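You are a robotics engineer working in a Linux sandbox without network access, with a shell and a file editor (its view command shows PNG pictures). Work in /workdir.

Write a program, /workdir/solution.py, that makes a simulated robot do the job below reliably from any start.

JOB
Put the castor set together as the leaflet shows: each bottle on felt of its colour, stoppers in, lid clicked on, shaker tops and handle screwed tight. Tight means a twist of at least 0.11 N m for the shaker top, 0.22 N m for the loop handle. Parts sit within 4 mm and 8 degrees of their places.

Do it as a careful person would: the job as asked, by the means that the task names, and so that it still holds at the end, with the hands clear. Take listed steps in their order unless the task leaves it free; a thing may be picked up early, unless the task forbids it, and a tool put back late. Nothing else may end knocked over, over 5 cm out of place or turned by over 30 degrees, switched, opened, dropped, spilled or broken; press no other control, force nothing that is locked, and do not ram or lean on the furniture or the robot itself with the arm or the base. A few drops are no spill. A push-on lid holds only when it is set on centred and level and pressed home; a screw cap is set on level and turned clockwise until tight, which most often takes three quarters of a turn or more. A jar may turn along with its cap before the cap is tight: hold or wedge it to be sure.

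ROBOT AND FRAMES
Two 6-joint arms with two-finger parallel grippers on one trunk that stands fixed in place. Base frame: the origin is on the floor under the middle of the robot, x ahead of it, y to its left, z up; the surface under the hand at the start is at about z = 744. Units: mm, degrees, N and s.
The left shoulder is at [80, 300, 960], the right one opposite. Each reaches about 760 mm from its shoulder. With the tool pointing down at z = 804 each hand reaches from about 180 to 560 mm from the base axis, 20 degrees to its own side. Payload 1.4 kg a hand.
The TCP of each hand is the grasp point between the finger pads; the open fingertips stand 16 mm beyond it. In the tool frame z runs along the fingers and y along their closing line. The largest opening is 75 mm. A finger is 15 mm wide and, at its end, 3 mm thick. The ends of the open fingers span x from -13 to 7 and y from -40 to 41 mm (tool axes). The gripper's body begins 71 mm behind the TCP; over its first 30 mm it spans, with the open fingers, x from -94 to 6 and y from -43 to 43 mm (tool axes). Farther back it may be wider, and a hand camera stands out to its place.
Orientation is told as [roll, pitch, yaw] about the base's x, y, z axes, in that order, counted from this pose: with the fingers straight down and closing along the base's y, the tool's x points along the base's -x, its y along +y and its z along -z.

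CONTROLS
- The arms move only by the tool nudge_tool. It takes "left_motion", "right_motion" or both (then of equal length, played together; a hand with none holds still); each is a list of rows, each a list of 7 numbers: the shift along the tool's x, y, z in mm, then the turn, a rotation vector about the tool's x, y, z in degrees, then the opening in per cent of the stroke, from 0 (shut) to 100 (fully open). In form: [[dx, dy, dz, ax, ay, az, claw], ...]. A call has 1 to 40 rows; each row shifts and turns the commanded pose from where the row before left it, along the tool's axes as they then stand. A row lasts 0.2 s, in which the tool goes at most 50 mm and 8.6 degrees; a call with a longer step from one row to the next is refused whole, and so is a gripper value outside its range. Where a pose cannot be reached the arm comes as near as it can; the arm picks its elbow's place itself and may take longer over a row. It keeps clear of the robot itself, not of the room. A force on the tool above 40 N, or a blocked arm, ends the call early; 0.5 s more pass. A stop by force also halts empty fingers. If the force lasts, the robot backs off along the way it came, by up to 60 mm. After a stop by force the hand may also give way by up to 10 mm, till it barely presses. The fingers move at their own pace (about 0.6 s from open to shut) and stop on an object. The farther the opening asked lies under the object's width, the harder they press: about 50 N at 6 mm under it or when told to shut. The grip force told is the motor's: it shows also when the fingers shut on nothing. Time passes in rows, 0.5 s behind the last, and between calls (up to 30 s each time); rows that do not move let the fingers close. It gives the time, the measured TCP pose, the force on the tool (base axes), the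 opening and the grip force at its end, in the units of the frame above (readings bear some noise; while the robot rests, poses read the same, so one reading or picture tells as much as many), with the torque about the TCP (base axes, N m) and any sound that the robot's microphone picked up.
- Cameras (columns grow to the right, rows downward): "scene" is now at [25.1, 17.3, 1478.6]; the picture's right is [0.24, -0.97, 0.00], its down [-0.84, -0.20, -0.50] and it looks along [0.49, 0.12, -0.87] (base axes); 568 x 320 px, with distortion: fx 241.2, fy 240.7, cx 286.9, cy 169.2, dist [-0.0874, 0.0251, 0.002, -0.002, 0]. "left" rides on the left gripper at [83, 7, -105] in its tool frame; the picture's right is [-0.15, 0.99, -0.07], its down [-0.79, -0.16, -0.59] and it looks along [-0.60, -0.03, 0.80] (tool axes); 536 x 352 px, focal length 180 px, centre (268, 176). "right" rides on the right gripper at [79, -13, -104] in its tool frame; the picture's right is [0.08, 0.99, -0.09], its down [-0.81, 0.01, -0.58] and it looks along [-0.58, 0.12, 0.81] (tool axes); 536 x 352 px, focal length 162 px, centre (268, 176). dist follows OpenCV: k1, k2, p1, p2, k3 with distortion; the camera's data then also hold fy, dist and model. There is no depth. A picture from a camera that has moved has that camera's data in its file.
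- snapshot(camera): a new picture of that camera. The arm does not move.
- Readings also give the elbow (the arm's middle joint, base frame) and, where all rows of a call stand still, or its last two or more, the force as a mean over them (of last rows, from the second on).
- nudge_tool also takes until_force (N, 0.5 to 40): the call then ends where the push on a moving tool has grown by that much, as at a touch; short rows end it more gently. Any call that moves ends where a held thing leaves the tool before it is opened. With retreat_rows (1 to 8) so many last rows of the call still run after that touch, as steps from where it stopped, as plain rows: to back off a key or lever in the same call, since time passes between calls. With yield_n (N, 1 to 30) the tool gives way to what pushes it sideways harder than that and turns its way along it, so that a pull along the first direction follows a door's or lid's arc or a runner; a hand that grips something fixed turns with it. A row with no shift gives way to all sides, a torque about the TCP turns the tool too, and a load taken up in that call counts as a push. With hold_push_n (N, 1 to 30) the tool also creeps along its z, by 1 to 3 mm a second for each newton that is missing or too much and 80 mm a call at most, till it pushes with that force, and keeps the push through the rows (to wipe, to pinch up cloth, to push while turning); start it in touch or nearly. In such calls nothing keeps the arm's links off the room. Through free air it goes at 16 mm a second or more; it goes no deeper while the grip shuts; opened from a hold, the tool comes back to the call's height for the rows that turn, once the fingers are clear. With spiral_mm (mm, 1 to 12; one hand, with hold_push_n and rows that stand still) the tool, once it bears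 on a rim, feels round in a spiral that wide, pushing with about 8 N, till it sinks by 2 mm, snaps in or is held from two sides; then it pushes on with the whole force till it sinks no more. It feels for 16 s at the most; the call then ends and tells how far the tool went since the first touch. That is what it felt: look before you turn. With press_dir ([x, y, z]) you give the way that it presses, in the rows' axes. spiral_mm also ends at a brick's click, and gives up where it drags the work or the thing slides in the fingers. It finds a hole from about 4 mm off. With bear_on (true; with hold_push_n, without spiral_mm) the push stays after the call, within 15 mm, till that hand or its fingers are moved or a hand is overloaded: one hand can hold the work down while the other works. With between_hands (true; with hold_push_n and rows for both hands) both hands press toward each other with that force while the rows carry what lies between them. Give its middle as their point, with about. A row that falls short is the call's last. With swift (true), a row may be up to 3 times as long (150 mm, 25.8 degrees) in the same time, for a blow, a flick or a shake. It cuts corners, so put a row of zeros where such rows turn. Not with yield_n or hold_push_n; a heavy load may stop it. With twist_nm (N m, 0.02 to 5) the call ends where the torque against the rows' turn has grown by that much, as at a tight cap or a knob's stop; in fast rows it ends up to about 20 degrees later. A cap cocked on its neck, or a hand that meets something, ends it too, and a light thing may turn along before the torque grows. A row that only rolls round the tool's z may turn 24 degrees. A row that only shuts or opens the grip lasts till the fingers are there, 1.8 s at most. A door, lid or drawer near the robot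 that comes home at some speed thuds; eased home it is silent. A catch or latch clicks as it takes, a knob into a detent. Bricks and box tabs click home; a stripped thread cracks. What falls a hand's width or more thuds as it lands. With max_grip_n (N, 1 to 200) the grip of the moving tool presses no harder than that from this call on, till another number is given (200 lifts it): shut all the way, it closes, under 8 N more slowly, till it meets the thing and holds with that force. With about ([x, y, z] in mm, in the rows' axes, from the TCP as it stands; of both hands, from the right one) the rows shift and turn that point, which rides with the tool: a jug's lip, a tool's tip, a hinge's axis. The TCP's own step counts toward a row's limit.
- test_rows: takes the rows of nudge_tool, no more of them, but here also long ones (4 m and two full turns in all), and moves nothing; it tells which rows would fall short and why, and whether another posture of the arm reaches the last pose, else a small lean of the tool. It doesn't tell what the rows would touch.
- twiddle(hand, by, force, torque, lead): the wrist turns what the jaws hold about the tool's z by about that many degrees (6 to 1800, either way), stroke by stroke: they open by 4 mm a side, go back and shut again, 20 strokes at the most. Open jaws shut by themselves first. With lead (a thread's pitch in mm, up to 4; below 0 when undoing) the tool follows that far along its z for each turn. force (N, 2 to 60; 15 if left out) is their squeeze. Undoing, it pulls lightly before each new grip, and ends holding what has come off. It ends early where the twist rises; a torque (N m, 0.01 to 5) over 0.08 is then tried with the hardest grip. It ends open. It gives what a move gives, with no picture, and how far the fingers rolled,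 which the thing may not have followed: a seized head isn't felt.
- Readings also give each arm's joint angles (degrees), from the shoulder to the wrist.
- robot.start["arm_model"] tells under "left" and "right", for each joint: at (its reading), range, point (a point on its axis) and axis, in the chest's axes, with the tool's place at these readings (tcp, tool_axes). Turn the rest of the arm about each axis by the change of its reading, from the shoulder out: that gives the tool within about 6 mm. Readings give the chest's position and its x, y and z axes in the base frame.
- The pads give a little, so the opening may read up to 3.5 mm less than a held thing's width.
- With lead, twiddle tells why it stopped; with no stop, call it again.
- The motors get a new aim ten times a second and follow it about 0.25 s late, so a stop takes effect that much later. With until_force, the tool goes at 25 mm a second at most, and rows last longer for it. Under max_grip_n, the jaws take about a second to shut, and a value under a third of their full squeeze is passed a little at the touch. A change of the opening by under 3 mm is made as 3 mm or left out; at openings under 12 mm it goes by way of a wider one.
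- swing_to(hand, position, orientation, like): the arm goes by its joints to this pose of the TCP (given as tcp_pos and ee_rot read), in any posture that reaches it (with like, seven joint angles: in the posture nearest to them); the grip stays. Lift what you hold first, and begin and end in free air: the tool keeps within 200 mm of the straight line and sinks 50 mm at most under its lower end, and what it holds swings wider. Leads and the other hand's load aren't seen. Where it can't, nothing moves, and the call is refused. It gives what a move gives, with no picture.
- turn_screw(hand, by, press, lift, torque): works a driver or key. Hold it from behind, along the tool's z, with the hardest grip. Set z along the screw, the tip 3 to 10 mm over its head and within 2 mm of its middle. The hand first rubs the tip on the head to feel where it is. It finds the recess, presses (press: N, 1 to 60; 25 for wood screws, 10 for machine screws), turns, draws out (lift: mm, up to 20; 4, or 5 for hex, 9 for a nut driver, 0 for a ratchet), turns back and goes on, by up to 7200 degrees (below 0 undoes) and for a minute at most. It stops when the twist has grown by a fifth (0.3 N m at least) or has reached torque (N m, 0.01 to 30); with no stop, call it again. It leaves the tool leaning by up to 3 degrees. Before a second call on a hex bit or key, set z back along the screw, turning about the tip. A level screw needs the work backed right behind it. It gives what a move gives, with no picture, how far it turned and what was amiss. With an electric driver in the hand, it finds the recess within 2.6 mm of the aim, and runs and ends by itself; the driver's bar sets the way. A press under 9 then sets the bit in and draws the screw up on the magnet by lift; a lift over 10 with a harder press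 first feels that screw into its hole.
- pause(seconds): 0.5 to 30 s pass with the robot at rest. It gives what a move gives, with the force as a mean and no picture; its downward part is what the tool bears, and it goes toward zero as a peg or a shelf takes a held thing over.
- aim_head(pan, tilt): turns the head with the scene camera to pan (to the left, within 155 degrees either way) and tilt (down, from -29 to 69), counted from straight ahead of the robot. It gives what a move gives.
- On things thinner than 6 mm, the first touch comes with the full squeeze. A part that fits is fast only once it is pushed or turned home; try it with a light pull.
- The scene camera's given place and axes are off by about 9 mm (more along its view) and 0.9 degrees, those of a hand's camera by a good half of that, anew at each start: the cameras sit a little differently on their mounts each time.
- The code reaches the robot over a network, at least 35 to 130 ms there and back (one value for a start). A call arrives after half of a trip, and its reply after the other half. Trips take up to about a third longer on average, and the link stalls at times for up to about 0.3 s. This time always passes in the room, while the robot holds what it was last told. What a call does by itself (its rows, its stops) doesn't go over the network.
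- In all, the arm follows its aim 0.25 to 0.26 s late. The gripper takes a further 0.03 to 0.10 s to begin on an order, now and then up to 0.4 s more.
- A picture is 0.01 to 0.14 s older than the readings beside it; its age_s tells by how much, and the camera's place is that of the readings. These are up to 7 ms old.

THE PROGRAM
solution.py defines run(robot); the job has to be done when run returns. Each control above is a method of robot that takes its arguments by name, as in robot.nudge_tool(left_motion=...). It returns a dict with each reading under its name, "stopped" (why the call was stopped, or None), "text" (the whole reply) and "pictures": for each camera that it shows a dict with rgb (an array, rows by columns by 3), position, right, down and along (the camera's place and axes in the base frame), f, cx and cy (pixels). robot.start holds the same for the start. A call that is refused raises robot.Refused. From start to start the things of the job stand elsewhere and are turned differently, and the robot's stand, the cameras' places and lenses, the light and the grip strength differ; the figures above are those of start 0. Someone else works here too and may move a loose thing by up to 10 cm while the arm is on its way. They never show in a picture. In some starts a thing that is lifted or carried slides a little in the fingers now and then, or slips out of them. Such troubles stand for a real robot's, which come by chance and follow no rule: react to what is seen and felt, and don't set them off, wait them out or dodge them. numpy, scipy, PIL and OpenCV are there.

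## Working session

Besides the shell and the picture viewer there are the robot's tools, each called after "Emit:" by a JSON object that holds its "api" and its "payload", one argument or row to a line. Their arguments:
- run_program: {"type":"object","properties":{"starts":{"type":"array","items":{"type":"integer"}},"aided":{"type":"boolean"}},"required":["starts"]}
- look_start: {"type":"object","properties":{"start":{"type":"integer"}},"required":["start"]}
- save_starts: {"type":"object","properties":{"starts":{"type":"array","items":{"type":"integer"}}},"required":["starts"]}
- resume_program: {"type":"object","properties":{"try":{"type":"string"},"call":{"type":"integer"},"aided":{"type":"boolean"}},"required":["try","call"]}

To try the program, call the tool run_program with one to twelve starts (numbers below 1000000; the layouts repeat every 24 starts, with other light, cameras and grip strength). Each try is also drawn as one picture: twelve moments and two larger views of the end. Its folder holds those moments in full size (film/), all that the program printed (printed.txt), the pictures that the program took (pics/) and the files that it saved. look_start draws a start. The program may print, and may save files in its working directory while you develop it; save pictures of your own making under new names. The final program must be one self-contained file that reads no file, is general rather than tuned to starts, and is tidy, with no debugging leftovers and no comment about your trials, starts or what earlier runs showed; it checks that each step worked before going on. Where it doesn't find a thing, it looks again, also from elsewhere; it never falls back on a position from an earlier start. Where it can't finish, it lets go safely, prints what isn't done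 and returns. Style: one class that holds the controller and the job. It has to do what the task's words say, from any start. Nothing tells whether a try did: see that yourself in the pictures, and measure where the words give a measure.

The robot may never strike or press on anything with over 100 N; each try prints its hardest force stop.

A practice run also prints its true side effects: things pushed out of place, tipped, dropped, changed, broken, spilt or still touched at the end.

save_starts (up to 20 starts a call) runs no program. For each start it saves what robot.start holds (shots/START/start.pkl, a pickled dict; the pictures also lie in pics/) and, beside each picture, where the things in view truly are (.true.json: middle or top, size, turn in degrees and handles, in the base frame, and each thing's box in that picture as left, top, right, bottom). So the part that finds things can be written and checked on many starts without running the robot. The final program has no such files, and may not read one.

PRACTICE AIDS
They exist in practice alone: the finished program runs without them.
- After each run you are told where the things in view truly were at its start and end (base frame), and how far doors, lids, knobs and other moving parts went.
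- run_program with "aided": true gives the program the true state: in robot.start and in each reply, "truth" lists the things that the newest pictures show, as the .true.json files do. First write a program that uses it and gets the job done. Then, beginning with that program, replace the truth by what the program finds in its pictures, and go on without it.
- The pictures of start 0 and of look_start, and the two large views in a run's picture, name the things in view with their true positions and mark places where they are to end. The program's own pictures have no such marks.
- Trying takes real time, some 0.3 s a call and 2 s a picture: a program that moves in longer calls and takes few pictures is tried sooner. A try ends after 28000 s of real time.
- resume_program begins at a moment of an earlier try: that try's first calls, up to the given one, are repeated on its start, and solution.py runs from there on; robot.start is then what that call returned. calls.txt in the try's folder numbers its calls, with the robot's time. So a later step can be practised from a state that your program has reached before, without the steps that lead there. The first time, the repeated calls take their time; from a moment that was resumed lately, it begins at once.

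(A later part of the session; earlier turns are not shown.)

View /workdir/v.png

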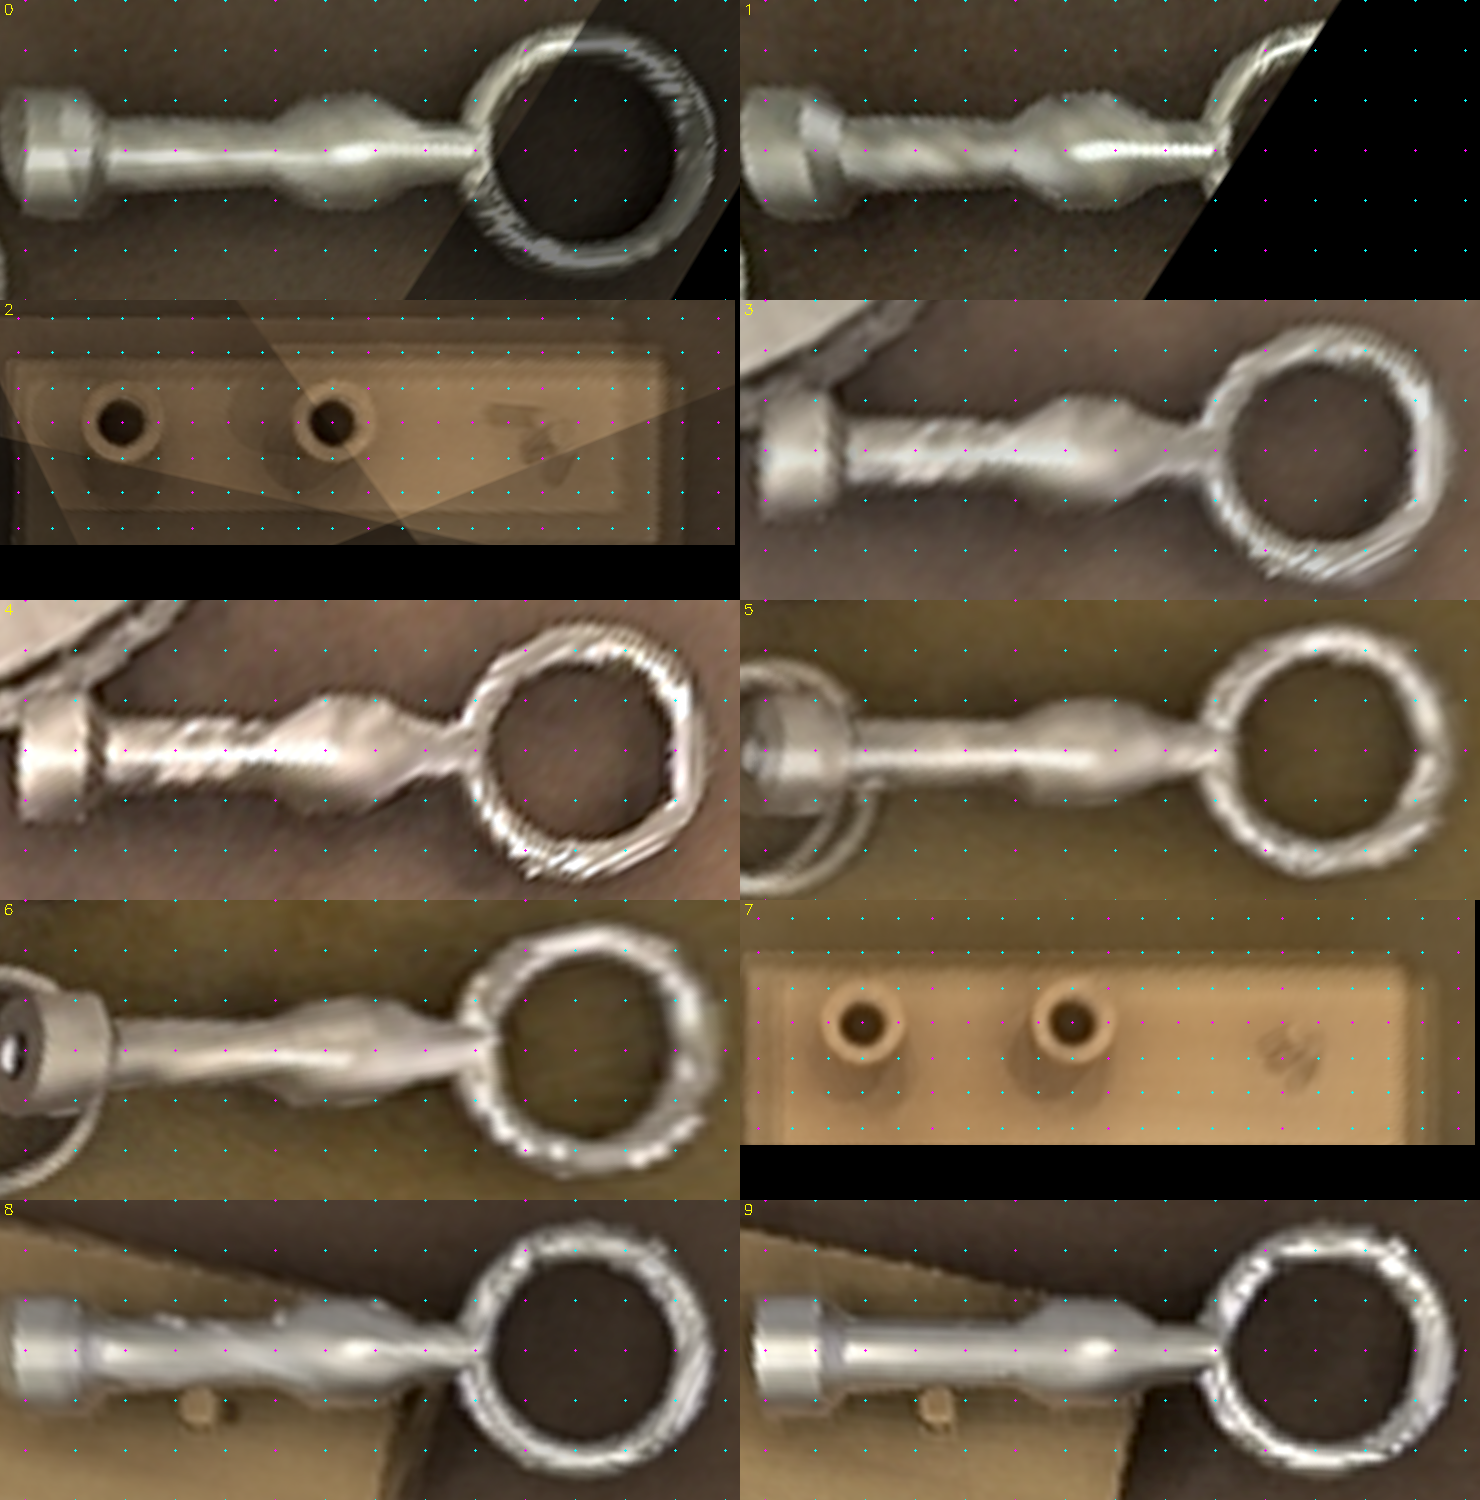

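```bash
cd /workdir && ls src dev && wc -l src/* && cat mk.sh && cat src/a_geom.py src/b_arm.py
```

```text
dev:
H.pkl
a1.py
a10.py
a11.py
a12.py
a13.py
a14.py
a15.py
a16.py
a17.py
a18.py
a19.py
a2.py
a20.py
a21.py
a22.py
a23.py
a24.py
a25.py
a26.py
a27.py
a28.py
a3.py
a4.py
a5.py
a6.py
a7.py
a8.py
a9.py
base.py
devhead.py
e1.py
e10.py
e11.py
e12.py
e13.py
e2.py
e3.py
e4.py
e5.py
e6.py
e7.py
e8.py
e9.py
fake.py
harness.py
lib.py
sfm.py
sfm6.pkl
sv
util.py
v10b.pkl
v6.pkl

src:
a_geom.py
b_arm.py
c_cam.py
d_shapes.py
e_fit.py
f_find.py
g_parts.py
m_control.py
n_survey.py
p_hand.py
  113 src/a_geom.py
  245 src/b_arm.py
  208 src/c_cam.py
  105 src/d_shapes.py
  154 src/e_fit.py
   67 src/f_find.py
   16 src/g_parts.py
  189 src/m_control.py
   63 src/n_survey.py
   33 src/p_hand.py
 1193 total
#!/bin/bash
cd /workdir; if [ -z "$1" ]; then cat src/[a-z]_*.py > solution.py; else cat src/[a-y]_*.py dev/harness.py dev/$1.py > solution.py; fi; python3 -m py_compile solution.py && wc -l solution.py
"""Assembles the castor set: frame, five bottles, stoppers, shaker tops, lid and handle.

The arms are first calibrated from their own hand cameras.  Every part is then located by
fitting its outline to several pictures, and every step is checked before the next begins.
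Lengths are in mm and angles in degrees; part dimensions are given for a set of scale 1.
"""
import itertools
from types import SimpleNamespace as Record

import cv2
import numpy as np
from numpy.linalg import inv as inverse
from scipy import ndimage, sparse
from scipy.linalg import block_diag
from scipy.sparse.csgraph import connected_components, dijkstra
from scipy.spatial import ConvexHull, cKDTree
from scipy.spatial.transform import Rotation

HANDS = ("left", "right")
SIDE = {"left": 1.0, "right": -1.0}
OTHER = {"left": "right", "right": "left"}
UP = np.array([0.0, 0.0, 1.0])
TOOL_DOWN = np.diag([-1.0, 1.0, -1.0])


# ---------------------------------------------------------------- geometry

def vec(*values):
    return np.array(values, float)


def length(v):
    return np.linalg.norm(v, axis=-1)


def unit(v):
    return v / np.maximum(length(v), 1e-9)[..., None]


def wrap(angle, period=360.0):
    return (angle + period / 2) % period - period / 2


def heading(v):
    return np.degrees(np.arctan2(v[..., 1], v[..., 0]))


def bearing(angle):
    """Level unit vector(s) at the given heading."""
    a = np.radians(angle)
    return np.stack([np.cos(a), np.sin(a), np.zeros_like(a)], -1)


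def rotation(turn):
    turn = np.radians(np.asarray(turn, float))
    angle, cross = length(turn)[..., None, None], skew(unit(turn))
    return np.eye(3) + np.sin(angle) * cross + (1 - np.cos(angle)) * (cross @ cross)


def turn_of(matrix):
    axis = vec(matrix[2, 1] - matrix[1, 2], matrix[0, 2] - matrix[2, 0], matrix[1, 0] - matrix[0, 1])
    return unit(axis) * np.degrees(np.arctan2(length(axis), np.trace(matrix) - 1))


def turn_between(a, b):
    """The shortest turn that takes direction a to direction b."""
    axis = np.cross(a, b)
    return unit(axis) * np.degrees(np.arctan2(length(axis), a @ b))


def tool_axes(azimuth, tilt, roll=0.0):
    """Fingers down, then leaning by tilt so that they point towards the azimuth."""
    return (rotation(np.multiply.outer(azimuth, UP)) @ rotation(np.multiply.outer(tilt, [0, -1, 0]))
            @ TOOL_DOWN @ rotation([roll, 0, 0]))


def skew(v):
    m = np.zeros(v.shape[:-1] + (3, 3))
    m[..., 0, 1], m[..., 0, 2], m[..., 1, 2] = -v[..., 2], v[..., 1], -v[..., 0]
    return m - np.swapaxes(m, -1, -2)


def pose_of(position, axes=np.eye(3)):
    pose = np.zeros(np.broadcast_shapes(np.shape(position)[:-1], np.shape(axes)[:-2]) + (4, 4))
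    pose[..., :3, :3], pose[..., :3, 3], pose[..., 3, 3] = axes, position, 1
    return pose


def apply(pose, points):
    """One pose applied to many points, or many poses to one point."""
    points = np.asarray(points, float)
    return (points @ pose[:3, :3].T if pose.ndim == 2 else pose[..., :3, :3] @ points) + pose[..., :3, 3]


def shifted(pose, shift):
    return pose_of(shift) @ pose


def turned(pose, turn, about):
    r = rotation(turn)
    return pose_of(about - r @ about, r) @ pose


def blend(a, b, share):
    turn, share = turn_of(b[:3, :3] @ inverse(a[:3, :3])), np.asarray(share)[..., None]
    return pose_of(a[:3, 3] + share * (b[:3, 3] - a[:3, 3]), rotation(turn * share) @ a[:3, :3])


def orthonormal(axes):
    u, _, vt = np.linalg.svd(axes)
    return u @ vt


# ---------------------------------------------------------------- arm model

JOINTS = [0, 1, 3, 4, 5, 6]
STRAIGHT_AHEAD = vec(0, 0, 90, 0, 90, 0)
FULL_OPENING = 75.0
STIFFNESS = np.radians(vec(80, 80, 80, 10, 10, 10))     # N m per degree of lag
FRICTION = vec(0.42, 0.5, 0.6, 1.1, 1.0, 0.85)         # lag of a sliding joint ...
FRICTION_PER_NM = vec(0.1, 0.125, 0.1, 0.4, 0.5, 0.5)   # ... and how it grows with the load
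HOLDING_LEAD = 0.55                                     # share of it that keeps a resting joint's play taken up
AIM_NOISE = vec(0.55, 0.55, 0.55, 0.1, 0.1, 0.1)        # scatter of the tool's aim from call to call
RUN_UP = vec(0.5, 0.7, 1.0, 1.0, 0.7, 0.7)              # the least step that surely makes a joint slide
PITCH_JOINTS = vec(0, 1, 1, 1, 0, 0) > 0
SWING = vec(1, 1, 0.9, 0.8, 0.7, 0.6)                   # how much a degree of each joint counts in a way's length
PARKED = vec(-35, -25, 85, 75, 90, 0)
DETOURS = [(40, 0), (90, 0), (150, 0), (40, 25), (90, 50), (150, 60), (200, 90), (120, 150)]   # up and inwards
TABLE_LEEWAY = 5.0                                      # the table's height is better known than other obstacles
# Calibration vector: joint zeros, flex per N m and backlash, then the camera's and the base's offsets.
JOINT_ERRORS, CAM_SHIFT, CAM_TURN, BASE_SHIFT, BASE_TURN = (
    slice(0, 18), slice(18, 21), slice(21, 24), slice(24, 27), slice(27, 30))
CAL_PRIOR = np.r_[np.zeros(6), 0.07, 0.05, 0.05, 0.3, 0.3, 0.3, 0.13, 0.12, 0.12, 0.11, 0.1, 0.06, np.zeros(12)]
CAL_SIGMA = np.r_[0.01, 1, 1, 3, 2, 2, 0.03, 0.03, 0.03, 0.12, 0.12, 0.12, np.full(6, 0.05),
                  3.5, 3.5, 3.5, 0.35, 0.35, 0.35, 20, 20, 20, 2, 2, 2]


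def read_pose(reading, hand):
    axes = Rotation.from_euler("xyz", reading[hand + "_ee_rot"], degrees=True).as_matrix()
    return pose_of(reading[hand + "_tcp_pos"], axes @ TOOL_DOWN)


def make_arm(start, hand):
    model, chest = start["arm_model"][hand], np.array(start["chest position"])
    angles = np.array(model["at"])[JOINTS]
    arm = Record(
        hand=hand, reference=angles, limits=np.array(model["range"], float)[JOINTS],
        axes=unit(np.array(model["axis"])[JOINTS]), points=np.array(model["point"])[JOINTS] + chest,
        tool=pose_of(np.array(model["tcp"]) + chest, orthonormal(np.array(model["tool_axes"]).T)),
        mount=inverse(read_pose(start, hand)) @ told_pose(start["pictures"][hand]), cal=CAL_PRIOR.copy(),
        motors=angles.copy(), aim=angles.copy(), way=np.ones(6),
        lags=np.r_[FRICTION, np.zeros(7)], lag_doubt=np.diag(np.r_[np.full(12, 0.2 ** 2), 0]),
        opening=start[hand + "_grip_width"], claw=FULL_OPENING, held=None, grip=None)
    arm.command = arm.tool
    arm.tool, arm.points, arm.axes = chain(arm, STRAIGHT_AHEAD)
    arm.reference = STRAIGHT_AHEAD
    arm.limits[2, 0] = 24                                 # the elbow stays bent
    return arm


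def chain(arm, q):
    """Tool pose, and a point and the direction of each joint axis."""
    turns = rotation((q - arm.reference)[..., None] * arm.axes)
    r, t, points, axes = np.broadcast_to(np.eye(3), q.shape[:-1] + (3, 3)), np.zeros(3), [], []
    for j in range(6):
        points.append(r @ arm.points[j] + t)
        axes.append(r @ arm.axes[j])
        r = r @ turns[..., j, :, :]
        t = points[j] - r @ arm.points[j]
    return pose_of(t, r) @ arm.tool, np.stack(points, -2), np.stack(axes, -2)


def jacobian(points, axes, at):
    """Shift (mm) and turn (degrees) at a point for one degree of each joint."""
    return np.vstack([np.radians(skew(axes) @ (at - points)[..., None])[..., 0].T, axes.T])


def solve_joints(arm, poses, margin=3.0):
    """Link angles for true tool poses; NaN where a motor would come within the margin of its stop."""
    motion = inverse(arm_base(arm)) @ poses @ inverse(arm.tool)
    centre = vec(*arm.points[4, :2], arm.points[5, 2])
    wrist = apply(motion, centre) - arm.points[0]
    axes = rotation(-heading(wrist)[..., None] * UP) @ motion[..., :3, :3]
    pitch = np.arctan2(-axes[..., 2, 0], axes[..., 0, 0])
    yaw, roll = np.arcsin(np.clip(axes[..., 1, 0], -1, 1)), np.arctan2(-axes[..., 1, 2], axes[..., 1, 1])
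    # In the arm's upright plane, as complex numbers: outwards and down.
    shoulder, upper, fore, last = np.diff(np.vstack([arm.points[:4], centre]) @ [1, 0, -1j])
    span = length(wrist[..., :2]) - 1j * wrist[..., 2] - shoulder - last * np.exp(1j * pitch)
    cosine = (abs(span) ** 2 - abs(upper) ** 2 - abs(fore) ** 2) / (2 * abs(upper * fore))
    elbow = np.arccos(np.clip(cosine, -1, 1)) - np.angle(fore / upper)
    lean = np.angle(span) - np.angle(upper + fore * np.exp(1j * elbow))
    q = np.stack([np.radians(heading(wrist)), lean, elbow, pitch - lean - elbow, yaw, roll], -1)
    q = STRAIGHT_AHEAD + wrap(np.degrees(q)) * np.sign(arm.axes.sum(1))
    room = np.minimum(q - arm.cal[:6] - arm.limits[:, 0], arm.limits[:, 1] - q + arm.cal[:6])
    return np.where(room.min(-1, keepdims=True) > margin, q, np.nan)


def read_motors(arm, reading):
    """Motor angles, refined by the tool position, which is told more finely."""
    q = np.array(reading[arm.hand + "_joint angles"])[JOINTS]
    now, points, axes = chain(arm, q)
    told = read_pose(reading, arm.hand)
    weights = vec(0.4, 0.4, 0.4, 1, 1, 1)
    error = np.r_[told[:3, 3] - now[:3, 3], turn_of(told[:3, :3] @ now[:3, :3].T)] * weights
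    jac = jacobian(points, axes, now[:3, 3]) * weights[:, None]
    return q + np.linalg.solve(jac.T @ jac + np.eye(6), jac.T @ error)


def holding_torque(arm, q):
    """Torque (N m) with which each motor carries the arm's weight."""
    tool, p, axes = chain(arm, q)
    links = [(1.3, (p[1] + p[2]) / 2), (1.0, (p[2] + p[3]) / 2), (0.47, 0.3 * p[3] + 0.7 * p[4]),
             (0.4, p[5]), (0.7, apply(tool, [-35, 0, -95]))]
    torque = np.zeros(6)
    for j, (mass, centre) in enumerate(links, 2):
        lever = centre - p[:j]
        torque[:j] += 9.81e-3 * mass * (axes[:j, 0] * lever[:, 1] - axes[:j, 1] * lever[:, 0])
    return torque


def joint_error_basis(arm, motors, lag):
    """Maps the joint part of the calibration vector to link angle minus motor angle."""
    torque = holding_torque(arm, motors) + STIFFNESS * lag
    return np.hstack([np.eye(6), -np.diag(torque), -np.diag(np.tanh(torque / 0.08))])


def link_angles(arm, motors, lag):
    return motors + joint_error_basis(arm, motors, lag) @ arm.cal[JOINT_ERRORS]


def camera_mount(arm):
    return pose_of(arm.mount[:3, 3] + arm.cal[CAM_SHIFT], rotation(arm.cal[CAM_TURN]) @ arm.mount[:3, :3])


def arm_base(arm):
    """Takes the arm model's frame to the frame of the table."""
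    return shifted(turned(np.eye(4), arm.cal[BASE_TURN], arm.points[0]), arm.cal[BASE_SHIFT])


def joints_now(arm):
    return link_angles(arm, arm.motors, arm.aim - arm.motors)


def tool_at(arm, q):
    return arm_base(arm) @ chain(arm, q)[0]


def tool_now(arm):
    return tool_at(arm, joints_now(arm))


def tool_jacobian(arm, q, local=(0, 0, 0)):
    tool, points, axes = chain(arm, q)
    turn = arm_base(arm)[:3, :3]
    return block_diag(turn, turn) @ jacobian(points, axes, apply(tool, local))


def friction(arm, q):
    return arm.lags[:6] + FRICTION_PER_NM * np.abs(holding_torque(arm, q))


def push_lag(arm, q, force, local=(0, 0, 0)):
    """The lag with which the motors exert a force at a point of the tool."""
    return tool_jacobian(arm, q, local)[:3].T @ np.degrees(force) / 1000 / STIFFNESS


def weight_lag(arm, q):
    return push_lag(arm, q, UP, apply(arm.grip, UP * arm.held.shape.height / 2)) if arm.held else np.zeros(6)


def resting_lag(arm, q):
    return arm.lags[6:12] + arm.lags[12] * weight_lag(arm, q)


def expect_weight(arm, weight):
    arm.lag_doubt[12], arm.lag_doubt[:, 12] = 0, 0
    arm.lags[12], arm.lag_doubt[12, 12] = weight, (0.4 * weight) ** 2


def learn_lags(arm, slid):
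    """Kalman update of friction, bias and held weight from the joints that have just slid freely."""
    q = joints_now(arm)
    spread = np.linalg.pinv(tool_jacobian(arm, q)) * AIM_NOISE
    noise = (spread @ spread.T + 0.06 ** 2 * np.eye(6))[slid][:, slid]
    model = np.c_[np.diag(arm.way), np.eye(6), weight_lag(arm, q)][slid]
    surprise = (arm.aim - arm.motors - arm.way * friction(arm, q) - resting_lag(arm, q))[slid]
    weight = inverse(model @ arm.lag_doubt @ model.T + noise)
    if surprise @ weight @ surprise < 80:
        gain = arm.lag_doubt @ model.T @ weight
        arm.lags += gain @ surprise
        arm.lag_doubt -= gain @ model @ arm.lag_doubt
    arm.lag_doubt[6:12, 6:12] += 0.02 ** 2 * np.eye(6)


def aim_for(arm, q, lead):
    """The motors' aim that holds the links at q while leading them by so many degrees."""
    lag = lead + resting_lag(arm, q)
    return 2 * q - link_angles(arm, q, lag) + lag


def eased(rows):
    """Shares of a way that start and end gently."""
    t = np.linspace(0, 1, int(rows) + 3)[1:]
    return t - 0.12 * np.sin(2 * np.pi * t)


def run_up(jac):
    """A small step of all joints that lowers the tool a little and hardly moves it sideways."""
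    steps = box(*[(1, -1)] * 6) * RUN_UP
    steps = steps[steps[:, 0] > 0]
    shifts = [(steps * group) @ jac[:3].T for group in (PITCH_JOINTS, ~PITCH_JOINTS)]
    return steps[sum(length(shift[:, :2]) + 3 * np.maximum(shift[:, 2], 0) for shift in shifts).argmin()]


def finger_thickness(z):
    return np.interp(z, [-57, 16], [24, 3])


def finger_back(z):
    return np.interp(z, [-56, -49, -32, 16], [-93, -68, -42, -8])


def hand_pieces(opening):
    """Convex pieces of the fingers and the gripper's body, in the tool's frame."""
    fingers = [np.array([(x, side * (opening / 2 + y), z) for z in levels
                         for x in (7, finger_back(z)) for y in (0, finger_thickness(z))])
               for side in (1, -1) for levels in ((16, -32), (-32, -57, -72))]
    return fingers + [np.array(list(itertools.product((7, -94), (-50, 50), (-68, -130))), float)]


def hand_balls(arm, opening):
    """Balls (x, y, z, radius) in the tool's frame that cover the hand and its camera."""
    balls = [(x, y, -86, 24) for x in (-75, -45, -12) for y in (-34, 0, 34)] + [(-44, 0, -115, 34), (-44, 0, -165, 45)]
    camera = apply(camera_mount(arm), [0, 0, -12])
    balls += [(*camera, 24)] + [(*at, 10) for at in np.linspace([0, 0, -122], camera, 5)]
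    for z in (14.5, 9, 3, -4, -13, -24, -37, -52, -63):
        r = finger_thickness(z) / 2
        for x in np.linspace(7 - r, finger_back(z) + r, int((7 - finger_back(z)) / (r + 4)) + 1):
            balls += [(x, side * (opening / 2 + r), z, r) for side in (1, -1)]
    return np.array(balls)


def arm_balls(arm, path, opening, cargo=None):
    """Centres (for each set of link angles) and radii of the balls that cover forearm, hand and cargo."""
    tool, points, _ = chain(arm, path)
    balls = np.vstack([hand_balls(arm, opening)] + ([] if cargo is None else [cargo]))
    centres = balls[:, :3] @ np.swapaxes(tool[:, :3, :3], 1, 2) + tool[:, None, :3, 3]
    links = np.array([[0, 0, 1], [0, 1, 0], [0.3, 0.7, 0], [0.6, 0.4, 0], [1, 0, 0]]) @ points[:, 2:5]
    return apply(arm_base(arm), np.concatenate([centres, links], 1)), np.r_[balls[:, 3], np.full(5, 52)]


def cargo_of(thing, grip):
    if thing is None:
        return None
    points = apply(grip, thinned(thing.shape.skin, max(thing.shape.height, 2 * thing.shape.radius) / 9))
    return np.c_[points, np.full(len(points), 2)]
```

```bash
cd /workdir && cat src/c_cam.py src/d_shapes.py
```

```text
# ---------------------------------------------------------------- cameras and calibration

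def told_pose(picture):
    return pose_of(picture["position"], orthonormal(np.c_[picture["right"], picture["down"], picture["along"]]))


def make_view(picture, arm=None):
    """An undistorted picture together with all that fixes its camera's pose."""
    rgb, f = np.ascontiguousarray(picture["rgb"], np.uint8), picture["f"]
    if arm is None:
        lens = np.array([[f, 0, picture["cx"]], [0, picture.get("fy", f), picture["cy"]], [0, 0, 1]])
        ideal = np.array([[f, 0, picture["cx"]], [0, f, picture["cy"]], [0, 0, 1]])
        rgb = cv2.undistort(rgb, lens, np.array(picture.get("dist", np.zeros(5)), float), None, ideal)
    view = Record(rgb=rgb, f=f, centre=vec(picture["cx"], picture["cy"]), told=told_pose(picture),
                  arm=arm, slack=np.zeros(6), edges={})
    if arm is not None:
        view.motors, view.opening = arm.motors.copy(), arm.opening
        view.basis = joint_error_basis(arm, arm.motors, arm.aim - arm.motors)
    place_view(view)
    hand = hulls_of(view, hand_pieces(arm.opening), view.tool) if arm else []
    view.clear = (~paint(view, hand, 3)).astype(np.float32)
    return view


def place_view(view):
    """Sets the view's pose; returns its derivatives by the arm's calibration and by its own slack."""
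    arm = view.arm
    if arm is None:
        view.pose = shifted(turned(view.told, view.slack[3:], view.told[:3, 3]), view.slack[:3])
        return None, np.eye(6)
    tool, points, axes = chain(arm, view.motors + view.basis @ arm.cal[JOINT_ERRORS] + view.slack)
    base = arm_base(arm)
    view.tool = base @ tool
    view.pose = view.tool @ camera_mount(arm)
    points = apply(base, points)
    jac = jacobian(points, axes @ base[:3, :3].T, view.pose[:3, 3])
    return np.hstack([jac @ view.basis, block_diag(view.tool[:3, :3], view.tool[:3, :3]), np.eye(6, 3),
                      jacobian(points[[0, 0, 0]], np.eye(3), view.pose[:3, 3])]), jac


def project(view, points):
    local = (points - view.pose[:3, 3]) @ view.pose[:3, :3]
    depth = local[..., 2:]
    return np.where(depth > 5, local[..., :2] / np.maximum(depth, 5) * view.f + view.centre, -1e4)


def rays(view, pixels):
    xy = (np.asarray(pixels, float) - view.centre) / view.f
    return unit(np.concatenate([xy, np.ones_like(xy[..., :1])], -1) @ view.pose[:3, :3].T)


def at_height(view, pixels, z):
    d = rays(view, pixels)
    return view.pose[:3, 3] + d * (z - view.pose[2, 3]) / np.minimum(d[..., 2:], -1e-3)


def sight(tool, spots):
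    """Roughly how well a hand's camera shows spots; its fingers hide one side of the picture."""
    x, y, z = (apply(inverse(tool), spots) - [80, 0, -105]).T
    distance = np.sqrt(x * x + y * y + z * z)
    return ((x < 0.1 * z) & (x > -0.8 * z) & (abs(y) < 0.7 * distance)) * np.minimum(280 / distance, 1) ** 2


def find_features(view):
    grey = cv2.cvtColor(view.rgb, cv2.COLOR_RGB2GRAY)
    sift = cv2.SIFT_create(1500, 3, 0.01, enable_precise_upscale=True)
    keys, codes = sift.detectAndCompute(grey, cv2.erode(view.clear.astype(np.uint8), np.ones((7, 7))))
    keep = [i for i, key in enumerate(keys) if key.size < 10]
    if not keep:
        return np.zeros((0, 2)), np.zeros((0, 128), np.float32)
    return np.array([keys[i].pt for i in keep]), np.sqrt(codes[keep] / codes[keep].sum(1, keepdims=True))


def match_features(view_a, view_b, features_a, features_b, calibrated):
    """Index pairs of features that show the same point."""
    (pixels_a, codes_a), (pixels_b, codes_b) = features_a, features_b
    none = np.zeros((0, 2), int)
    if min(len(codes_a), len(codes_b)) < 20:
        return none
    rays_a, rays_b = rays(view_a, pixels_a).astype(np.float32), rays(view_b, pixels_b).astype(np.float32)
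    base = unit(view_b.pose[:3, 3] - view_a.pose[:3, 3]).astype(np.float32)
    alike = codes_a @ codes_b.T
    a, b = np.arange(len(alike)), alike.argmax(1)
    best = alike[a, b]
    keep = alike.max(0)[b] == best
    alike[a, b] = 0
    keep &= 1 - best < (0.8 if calibrated else 0.62) * (1 - alike.max(1))
    off_plane = np.abs((np.cross(base, rays_a) * rays_b[b]).sum(1))
    keep &= off_plane < (0.006 if calibrated else 0.2)
    keep &= (rays_a - rays_b[b]) @ base > (0 if calibrated else -0.1)
    a, b = a[keep], b[keep]
    if len(a) >= 12 and not calibrated:
        _, good = cv2.findEssentialMat((pixels_a[a] - view_a.centre) / view_a.f,
                                       (pixels_b[b] - view_b.centre) / view_b.f,
                                       np.eye(3), cv2.USAC_FAST, 0.99, 0.006)
        if good is None:
            return none
        a, b = a[good.ravel() > 0], b[good.ravel() > 0]
    return np.c_[a, b] if len(a) >= (6 if calibrated else 12) else none


def link_tracks(views, features, calibrated):
    """Sightings of common points, as arrays of view number, point number and image coordinates."""
    first = np.cumsum([0] + [len(pixels) for pixels, _ in features])
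    pairs = np.vstack([match_features(views[i], views[j], features[i], features[j], calibrated) + first[[i, j]]
                       for i, j in itertools.combinations(range(len(views)), 2)])
    graph = sparse.coo_matrix((np.ones(len(pairs)), pairs.T), shape=(first[-1], first[-1]))
    track = connected_components(graph, directed=False)[1]
    seen_by = np.repeat(np.arange(len(views)), np.diff(first))
    xy = np.vstack([(pixels - view.centre) / view.f for view, (pixels, _) in zip(views, features)])
    count = np.bincount(track)[track]
    distinct = np.bincount(np.unique(np.c_[track, seen_by], axis=0)[:, 0])[track]
    keep = (count >= 2) & (distinct >= 0.9 * count)
    return seen_by[keep], np.unique(track[keep], return_inverse=True)[1], xy[keep]


def sum_by(index, values, size):
    total = np.zeros((size,) + values.shape[1:])
    np.add.at(total, index, values)
    return total


def adjust_bundle(arms, views, tracks, tolerances):
    """Fits the arms' calibration to the tracks.  Returns the points and how many each view agrees with."""
    seen_by, point, xy = tracks
    first = np.unique(point, return_index=True)[1]
    n, m, size = len(views), len(first), len(CAL_PRIOR)
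    anchors = np.array([view.pose for view in views])[seen_by[first]]
    anchor = anchors[point]
    places = np.c_[xy[first], np.full(m, 2.0)]            # direction and inverse depth (1/m) from the anchor
    focal = np.array([view.f for view in views])[seen_by]
    slack_sigma = [np.full(6, 0.04) if view.arm else vec(7, 7, 7, 0.7, 0.7, 0.7) for view in views]
    prior_weight = np.concatenate([CAL_SIGMA] * len(arms) + slack_sigma) ** -2.0
    for round_, tolerance in enumerate([20.0] * 4 + list(tolerances)):
        by_unknowns = np.zeros((6 * n, len(prior_weight)))
        for i, view in enumerate(views):
            by_cal, by_slack = place_view(view)
            rows = by_unknowns[6 * i:6 * i + 6]
            rows[:, len(arms) * size + 6 * i:][:, :6] = by_slack
            if view.arm:
                rows[:, HANDS.index(view.arm.hand) * size:][:, :size] = by_cal
        pose = np.array([view.pose for view in views])[seen_by]
        back = np.swapaxes(pose[:, :3, :3], 1, 2)
        spread = np.concatenate([anchor[:, :3, :2], (anchor[:, :3, 3:] - pose[:, :3, 3:]) / 1000], 2)
        ray = np.einsum("nij,nj->ni", spread, places[point]) + anchor[:, :3, 2]
        local = np.einsum("nij,nj->ni", back, ray)
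        depth = np.maximum(local[:, 2], 0.1)
        image = local[:, :2] / depth[:, None]
        residual = (image - xy) * focal[:, None]
        miss = length(residual)
        weight = (local[:, 2] > 0.1) / np.hypot(tolerance, miss)
        lens = np.concatenate([np.broadcast_to(np.eye(2), (len(xy), 2, 2)), -image[..., None]], 2)
        by_ray = lens @ back * (focal / depth * weight)[:, None, None]
        by_place = by_ray @ spread
        by_pose = np.concatenate([-by_ray * places[point, 2, None, None] / 1000, np.radians(by_ray @ skew(ray))], 2)
        residual = residual * weight[:, None]
        place_cov = inverse(sum_by(point, np.swapaxes(by_place, 1, 2) @ by_place, m) + 0.3 * np.eye(3))
        place_grad = sum_by(point, np.einsum("nij,ni->nj", by_place, residual), m)
        if round_ >= 4:                                   # the first rounds only triangulate
            mixed = sum_by(seen_by * m + point, np.swapaxes(by_pose, 1, 2) @ by_place, n * m).reshape(n, m, 6, 3)
            gain = (mixed @ place_cov).transpose(0, 2, 1, 3).reshape(6 * n, -1)
            mixed = mixed.transpose(0, 2, 1, 3).reshape(6 * n, -1)
            normal = block_diag(*sum_by(seen_by, np.swapaxes(by_pose, 1, 2) @ by_pose, n)) - gain @ mixed.T
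            grad = sum_by(seen_by, np.einsum("nij,ni->nj", by_pose, residual), n).ravel() - gain @ place_grad.ravel()
            for i, view in enumerate(views):              # the fingertips lie near where they are read
                if view.arm:
                    tip, block = view.tool[:3, 3], slice(6 * i, 6 * i + 6)
                    by_camera = np.hstack([np.eye(3), -np.radians(skew(tip - view.pose[:3, 3]))]) / 8
                    normal[block, block] += by_camera.T @ by_camera
                    grad[block] += by_camera.T @ (tip - chain(view.arm, view.motors)[0][:3, 3]) / 8
            off_prior = np.concatenate([arm.cal - CAL_PRIOR for arm in arms] + [view.slack for view in views])
            step = -np.linalg.solve(by_unknowns.T @ normal @ by_unknowns + np.diag(prior_weight),
                                    by_unknowns.T @ grad + prior_weight * off_prior)
            for i, arm in enumerate(arms):
                arm.cal += step[i * size:(i + 1) * size]
            for view, change in zip(views, step[len(arms) * size:].reshape(n, 6)):
                view.slack += change
            place_grad += (mixed.T @ (by_unknowns @ step)).reshape(m, 3)
        places -= np.einsum("nij,nj->ni", place_cov, place_grad)
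        places[:, 2] = np.clip(places[:, 2], 0.01, 12)
    for view in views:
        place_view(view)
    world = anchors[:, :3, 3] + np.einsum("nij,nj->ni", anchors[:, :3, :3],
                                          np.c_[places[:, :2], np.ones(m)]) * 1000 / places[:, 2:]
    sure = np.bincount(point[miss < 0.8], minlength=m) >= 3
    return world[sure], np.bincount(seen_by[(miss < 0.8) & sure[point]], minlength=n)


def calibrate(arms, views, first_time):
    """Calibrates the arms from the views; returns the points that several of them show."""
    features = [find_features(view) for view in views]
    if first_time:
        adjust_bundle(arms, views, link_tracks(views, features, False), np.geomspace(8, 0.5, 16))
    return adjust_bundle(arms, views, link_tracks(views, features, True), np.geomspace(1.0, 0.3, 14))


def fit_plane(points, tolerance):
    """The upward normal of the plane that holds most of the points, and those points."""
    if len(points) < 8:
        raise RuntimeError("the table and the leaflet were not seen")
    a, b, c = points[np.random.default_rng(0).integers(len(points), size=(3, 3000))]
    normals = unit(np.cross(b - a, c - a))
    near = np.abs(normals @ points.T - (normals * a).sum(1)[:, None]) < tolerance * length(normals)[:, None]
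    points = points[near[near.sum(1).argmax()]]
    normal = np.linalg.svd(points - points.mean(0), full_matrices=False)[2][2]
    return normal * np.sign(normal[2]), points


# ---------------------------------------------------------------- the parts' shapes
# A shape has convex pieces, which fill its space; its outline is drawn from solids and wires.

MAP_STEP = 2.0
WORK_AREA = ((210, -520), (830, 660))
LEAFLET = (420, 315)
SOCKETS = (vec(-70, 0, 0), vec(-10, 0, 0))
SEATS = {name: 55 * bearing(72.0 * i) for i, name in enumerate(("yellow", "red", "white", "blue", "green"))}


def circle(radius, z, centre=(0, 0, 0), count=24):
    return bearing(np.arange(count) * 360 / count) * radius + UP * z + centre


def hoop(section, centre=(0, 0, 0), count=48):
    """A round wire whose cross-section has the given (radius, height) corners."""
    return np.stack([circle(r, z, centre, count) for r, z in section], 1)


def hoop_pieces(wire):
    return [np.vstack([wire[i - 4], wire[i]]) for i in range(0, len(wire), 4)]


def lathe(profile, centre=(0, 0, 0)):
    """Convex pieces of a turned body; the profile lists (radius, height) from the foot up."""
    return [np.vstack([circle(*low, centre), circle(*high, centre)]) for low, high in zip(profile, profile[1:])]


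def box(*spans):
    return np.array(list(itertools.product(*spans)), float)


def spread(area, step, z):
    """A level grid over an area given by its lower and upper corner."""
    return box(*[np.arange(low, high + 1e-6, step) for low, high in zip(*area)], [z])


def skin_of(pieces, spacing=3.0):
    """Points that cover the surface of convex pieces."""
    points = []
    for piece in pieces:
        for corners in piece[ConvexHull(piece, qhull_options="QJ").simplices]:
            n = int(length(corners - np.roll(corners, 1, 0)).max() / spacing) + 1
            a, b = np.triu_indices(n + 1)
            points.append(np.c_[a, b - a, n - b] @ corners / n)
    return thinned(np.vstack(points), spacing)


def thinned(points, spacing):
    return points[np.unique(np.floor(points / spacing) @ [1, 1e3, 1e6], return_index=True)[1]]


def make_shape(profile, wires=(), more=(), solids=None):
    pieces = lathe(profile) + list(more)
    skin = skin_of(pieces)
    return Record(pieces=pieces, solids=lathe(profile) if solids is None else solids, wires=list(wires), skin=skin,
                  profile=np.array(profile, float), height=skin[:, 2].max(), radius=length(skin[:, :2]).max())


def frame_shape():
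    rings = [hoop([(20.3, 0), (20.3, 7.2), (24.2, 8.7), (24.2, 0)], seat) for seat in SEATS.values()]
    tops = [ring[:, 1:3] for ring in rings]
    spokes = [np.linspace(seat * 0.26, seat * 0.55, 8)[:, None] + np.cross(UP, unit(seat)) * [[3.2], [-3.2]] + UP * 7
              for seat in SEATS.values()]
    return make_shape([(13.5, 0), (13.5, 8), (11.7, 16), (12, 27.3)], tops + spokes + [hoop([(4.5, 26)], count=16),
                      hoop([(12, 27)], count=24)], [piece for ring in rings for piece in hoop_pieces(ring)])


def stand_shape():
    column = [(14, 15), (7, 26), (10, 34), (8, 39), (12, 43), (12, 45), (3.8, 45.1), (3.8, 83)]
    plate = [(90, 0), (90, 7), (85, 15)]
    felts = [hoop([(19.5, 20.7)], seat) for seat in SEATS.values()]
    rims = [lathe([(23.5, 15), (22, 23)], seat)[0] for seat in SEATS.values()]
    shape = make_shape(column, felts + [hoop(plate[1:], count=96)], lathe(plate) + rims, lathe(column)[-3:])
    return shape


def holder_shape():
    board = box((-100, 100), (-30, 30), (0, 12))
    sockets = [lathe([(11, 12), (11, 28)], at)[0] for at in SOCKETS]
    return make_shape([(1, 0), (1, 12)], [hoop([(6.8, 28)], at, 32) for at in SOCKETS],
                      [board, box((57, 63), (-3, 3), (12, 22))] + sockets, [board[1::2]])


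def handle_shape():
    section = circle(3.6, 0, count=8)[:, :2] + [21.8, 0]
    loop = hoop(section)[..., [0, 2, 1]] + UP * 112
    return make_shape([(10, 0), (10, 6), (5.8, 16), (5.6, 42), (10.5, 55), (10.5, 63), (5.5, 78), (5, 88)], [loop],
                      hoop_pieces(loop))


SHAPES = {
    "stand": stand_shape(),
    "frame": frame_shape(),
    "bottle": make_shape([(19, 0), (19, 58), (10, 86), (10, 104)], [hoop([(6.5, 104)])]),
    "shaker": make_shape([(19, 0), (19, 60), (12, 72), (12, 90)], [hoop([(8.5, 90)])]),
    "jar": make_shape([(19, 0), (19, 60), (15, 65), (15, 82)], [hoop([(12, 82)])]),
    "stopper": make_shape([(6, 0), (6.5, 14), (9.8, 15), (9.8, 18), (7, 21), (11, 26), (10.5, 37), (4.5, 44)]),
    "top": make_shape([(15.7, 0), (15.5, 13), (14.3, 17), (11, 20.5), (6, 23)]),
    "lid": make_shape([(19, 0), (18.5, 13.5), (15, 18), (3, 22), (6.5, 27.5), (2.5, 33)], [hoop([(18.3, 13.5)])]),
    "handle": handle_shape(),
    "holder": holder_shape(),
}
```

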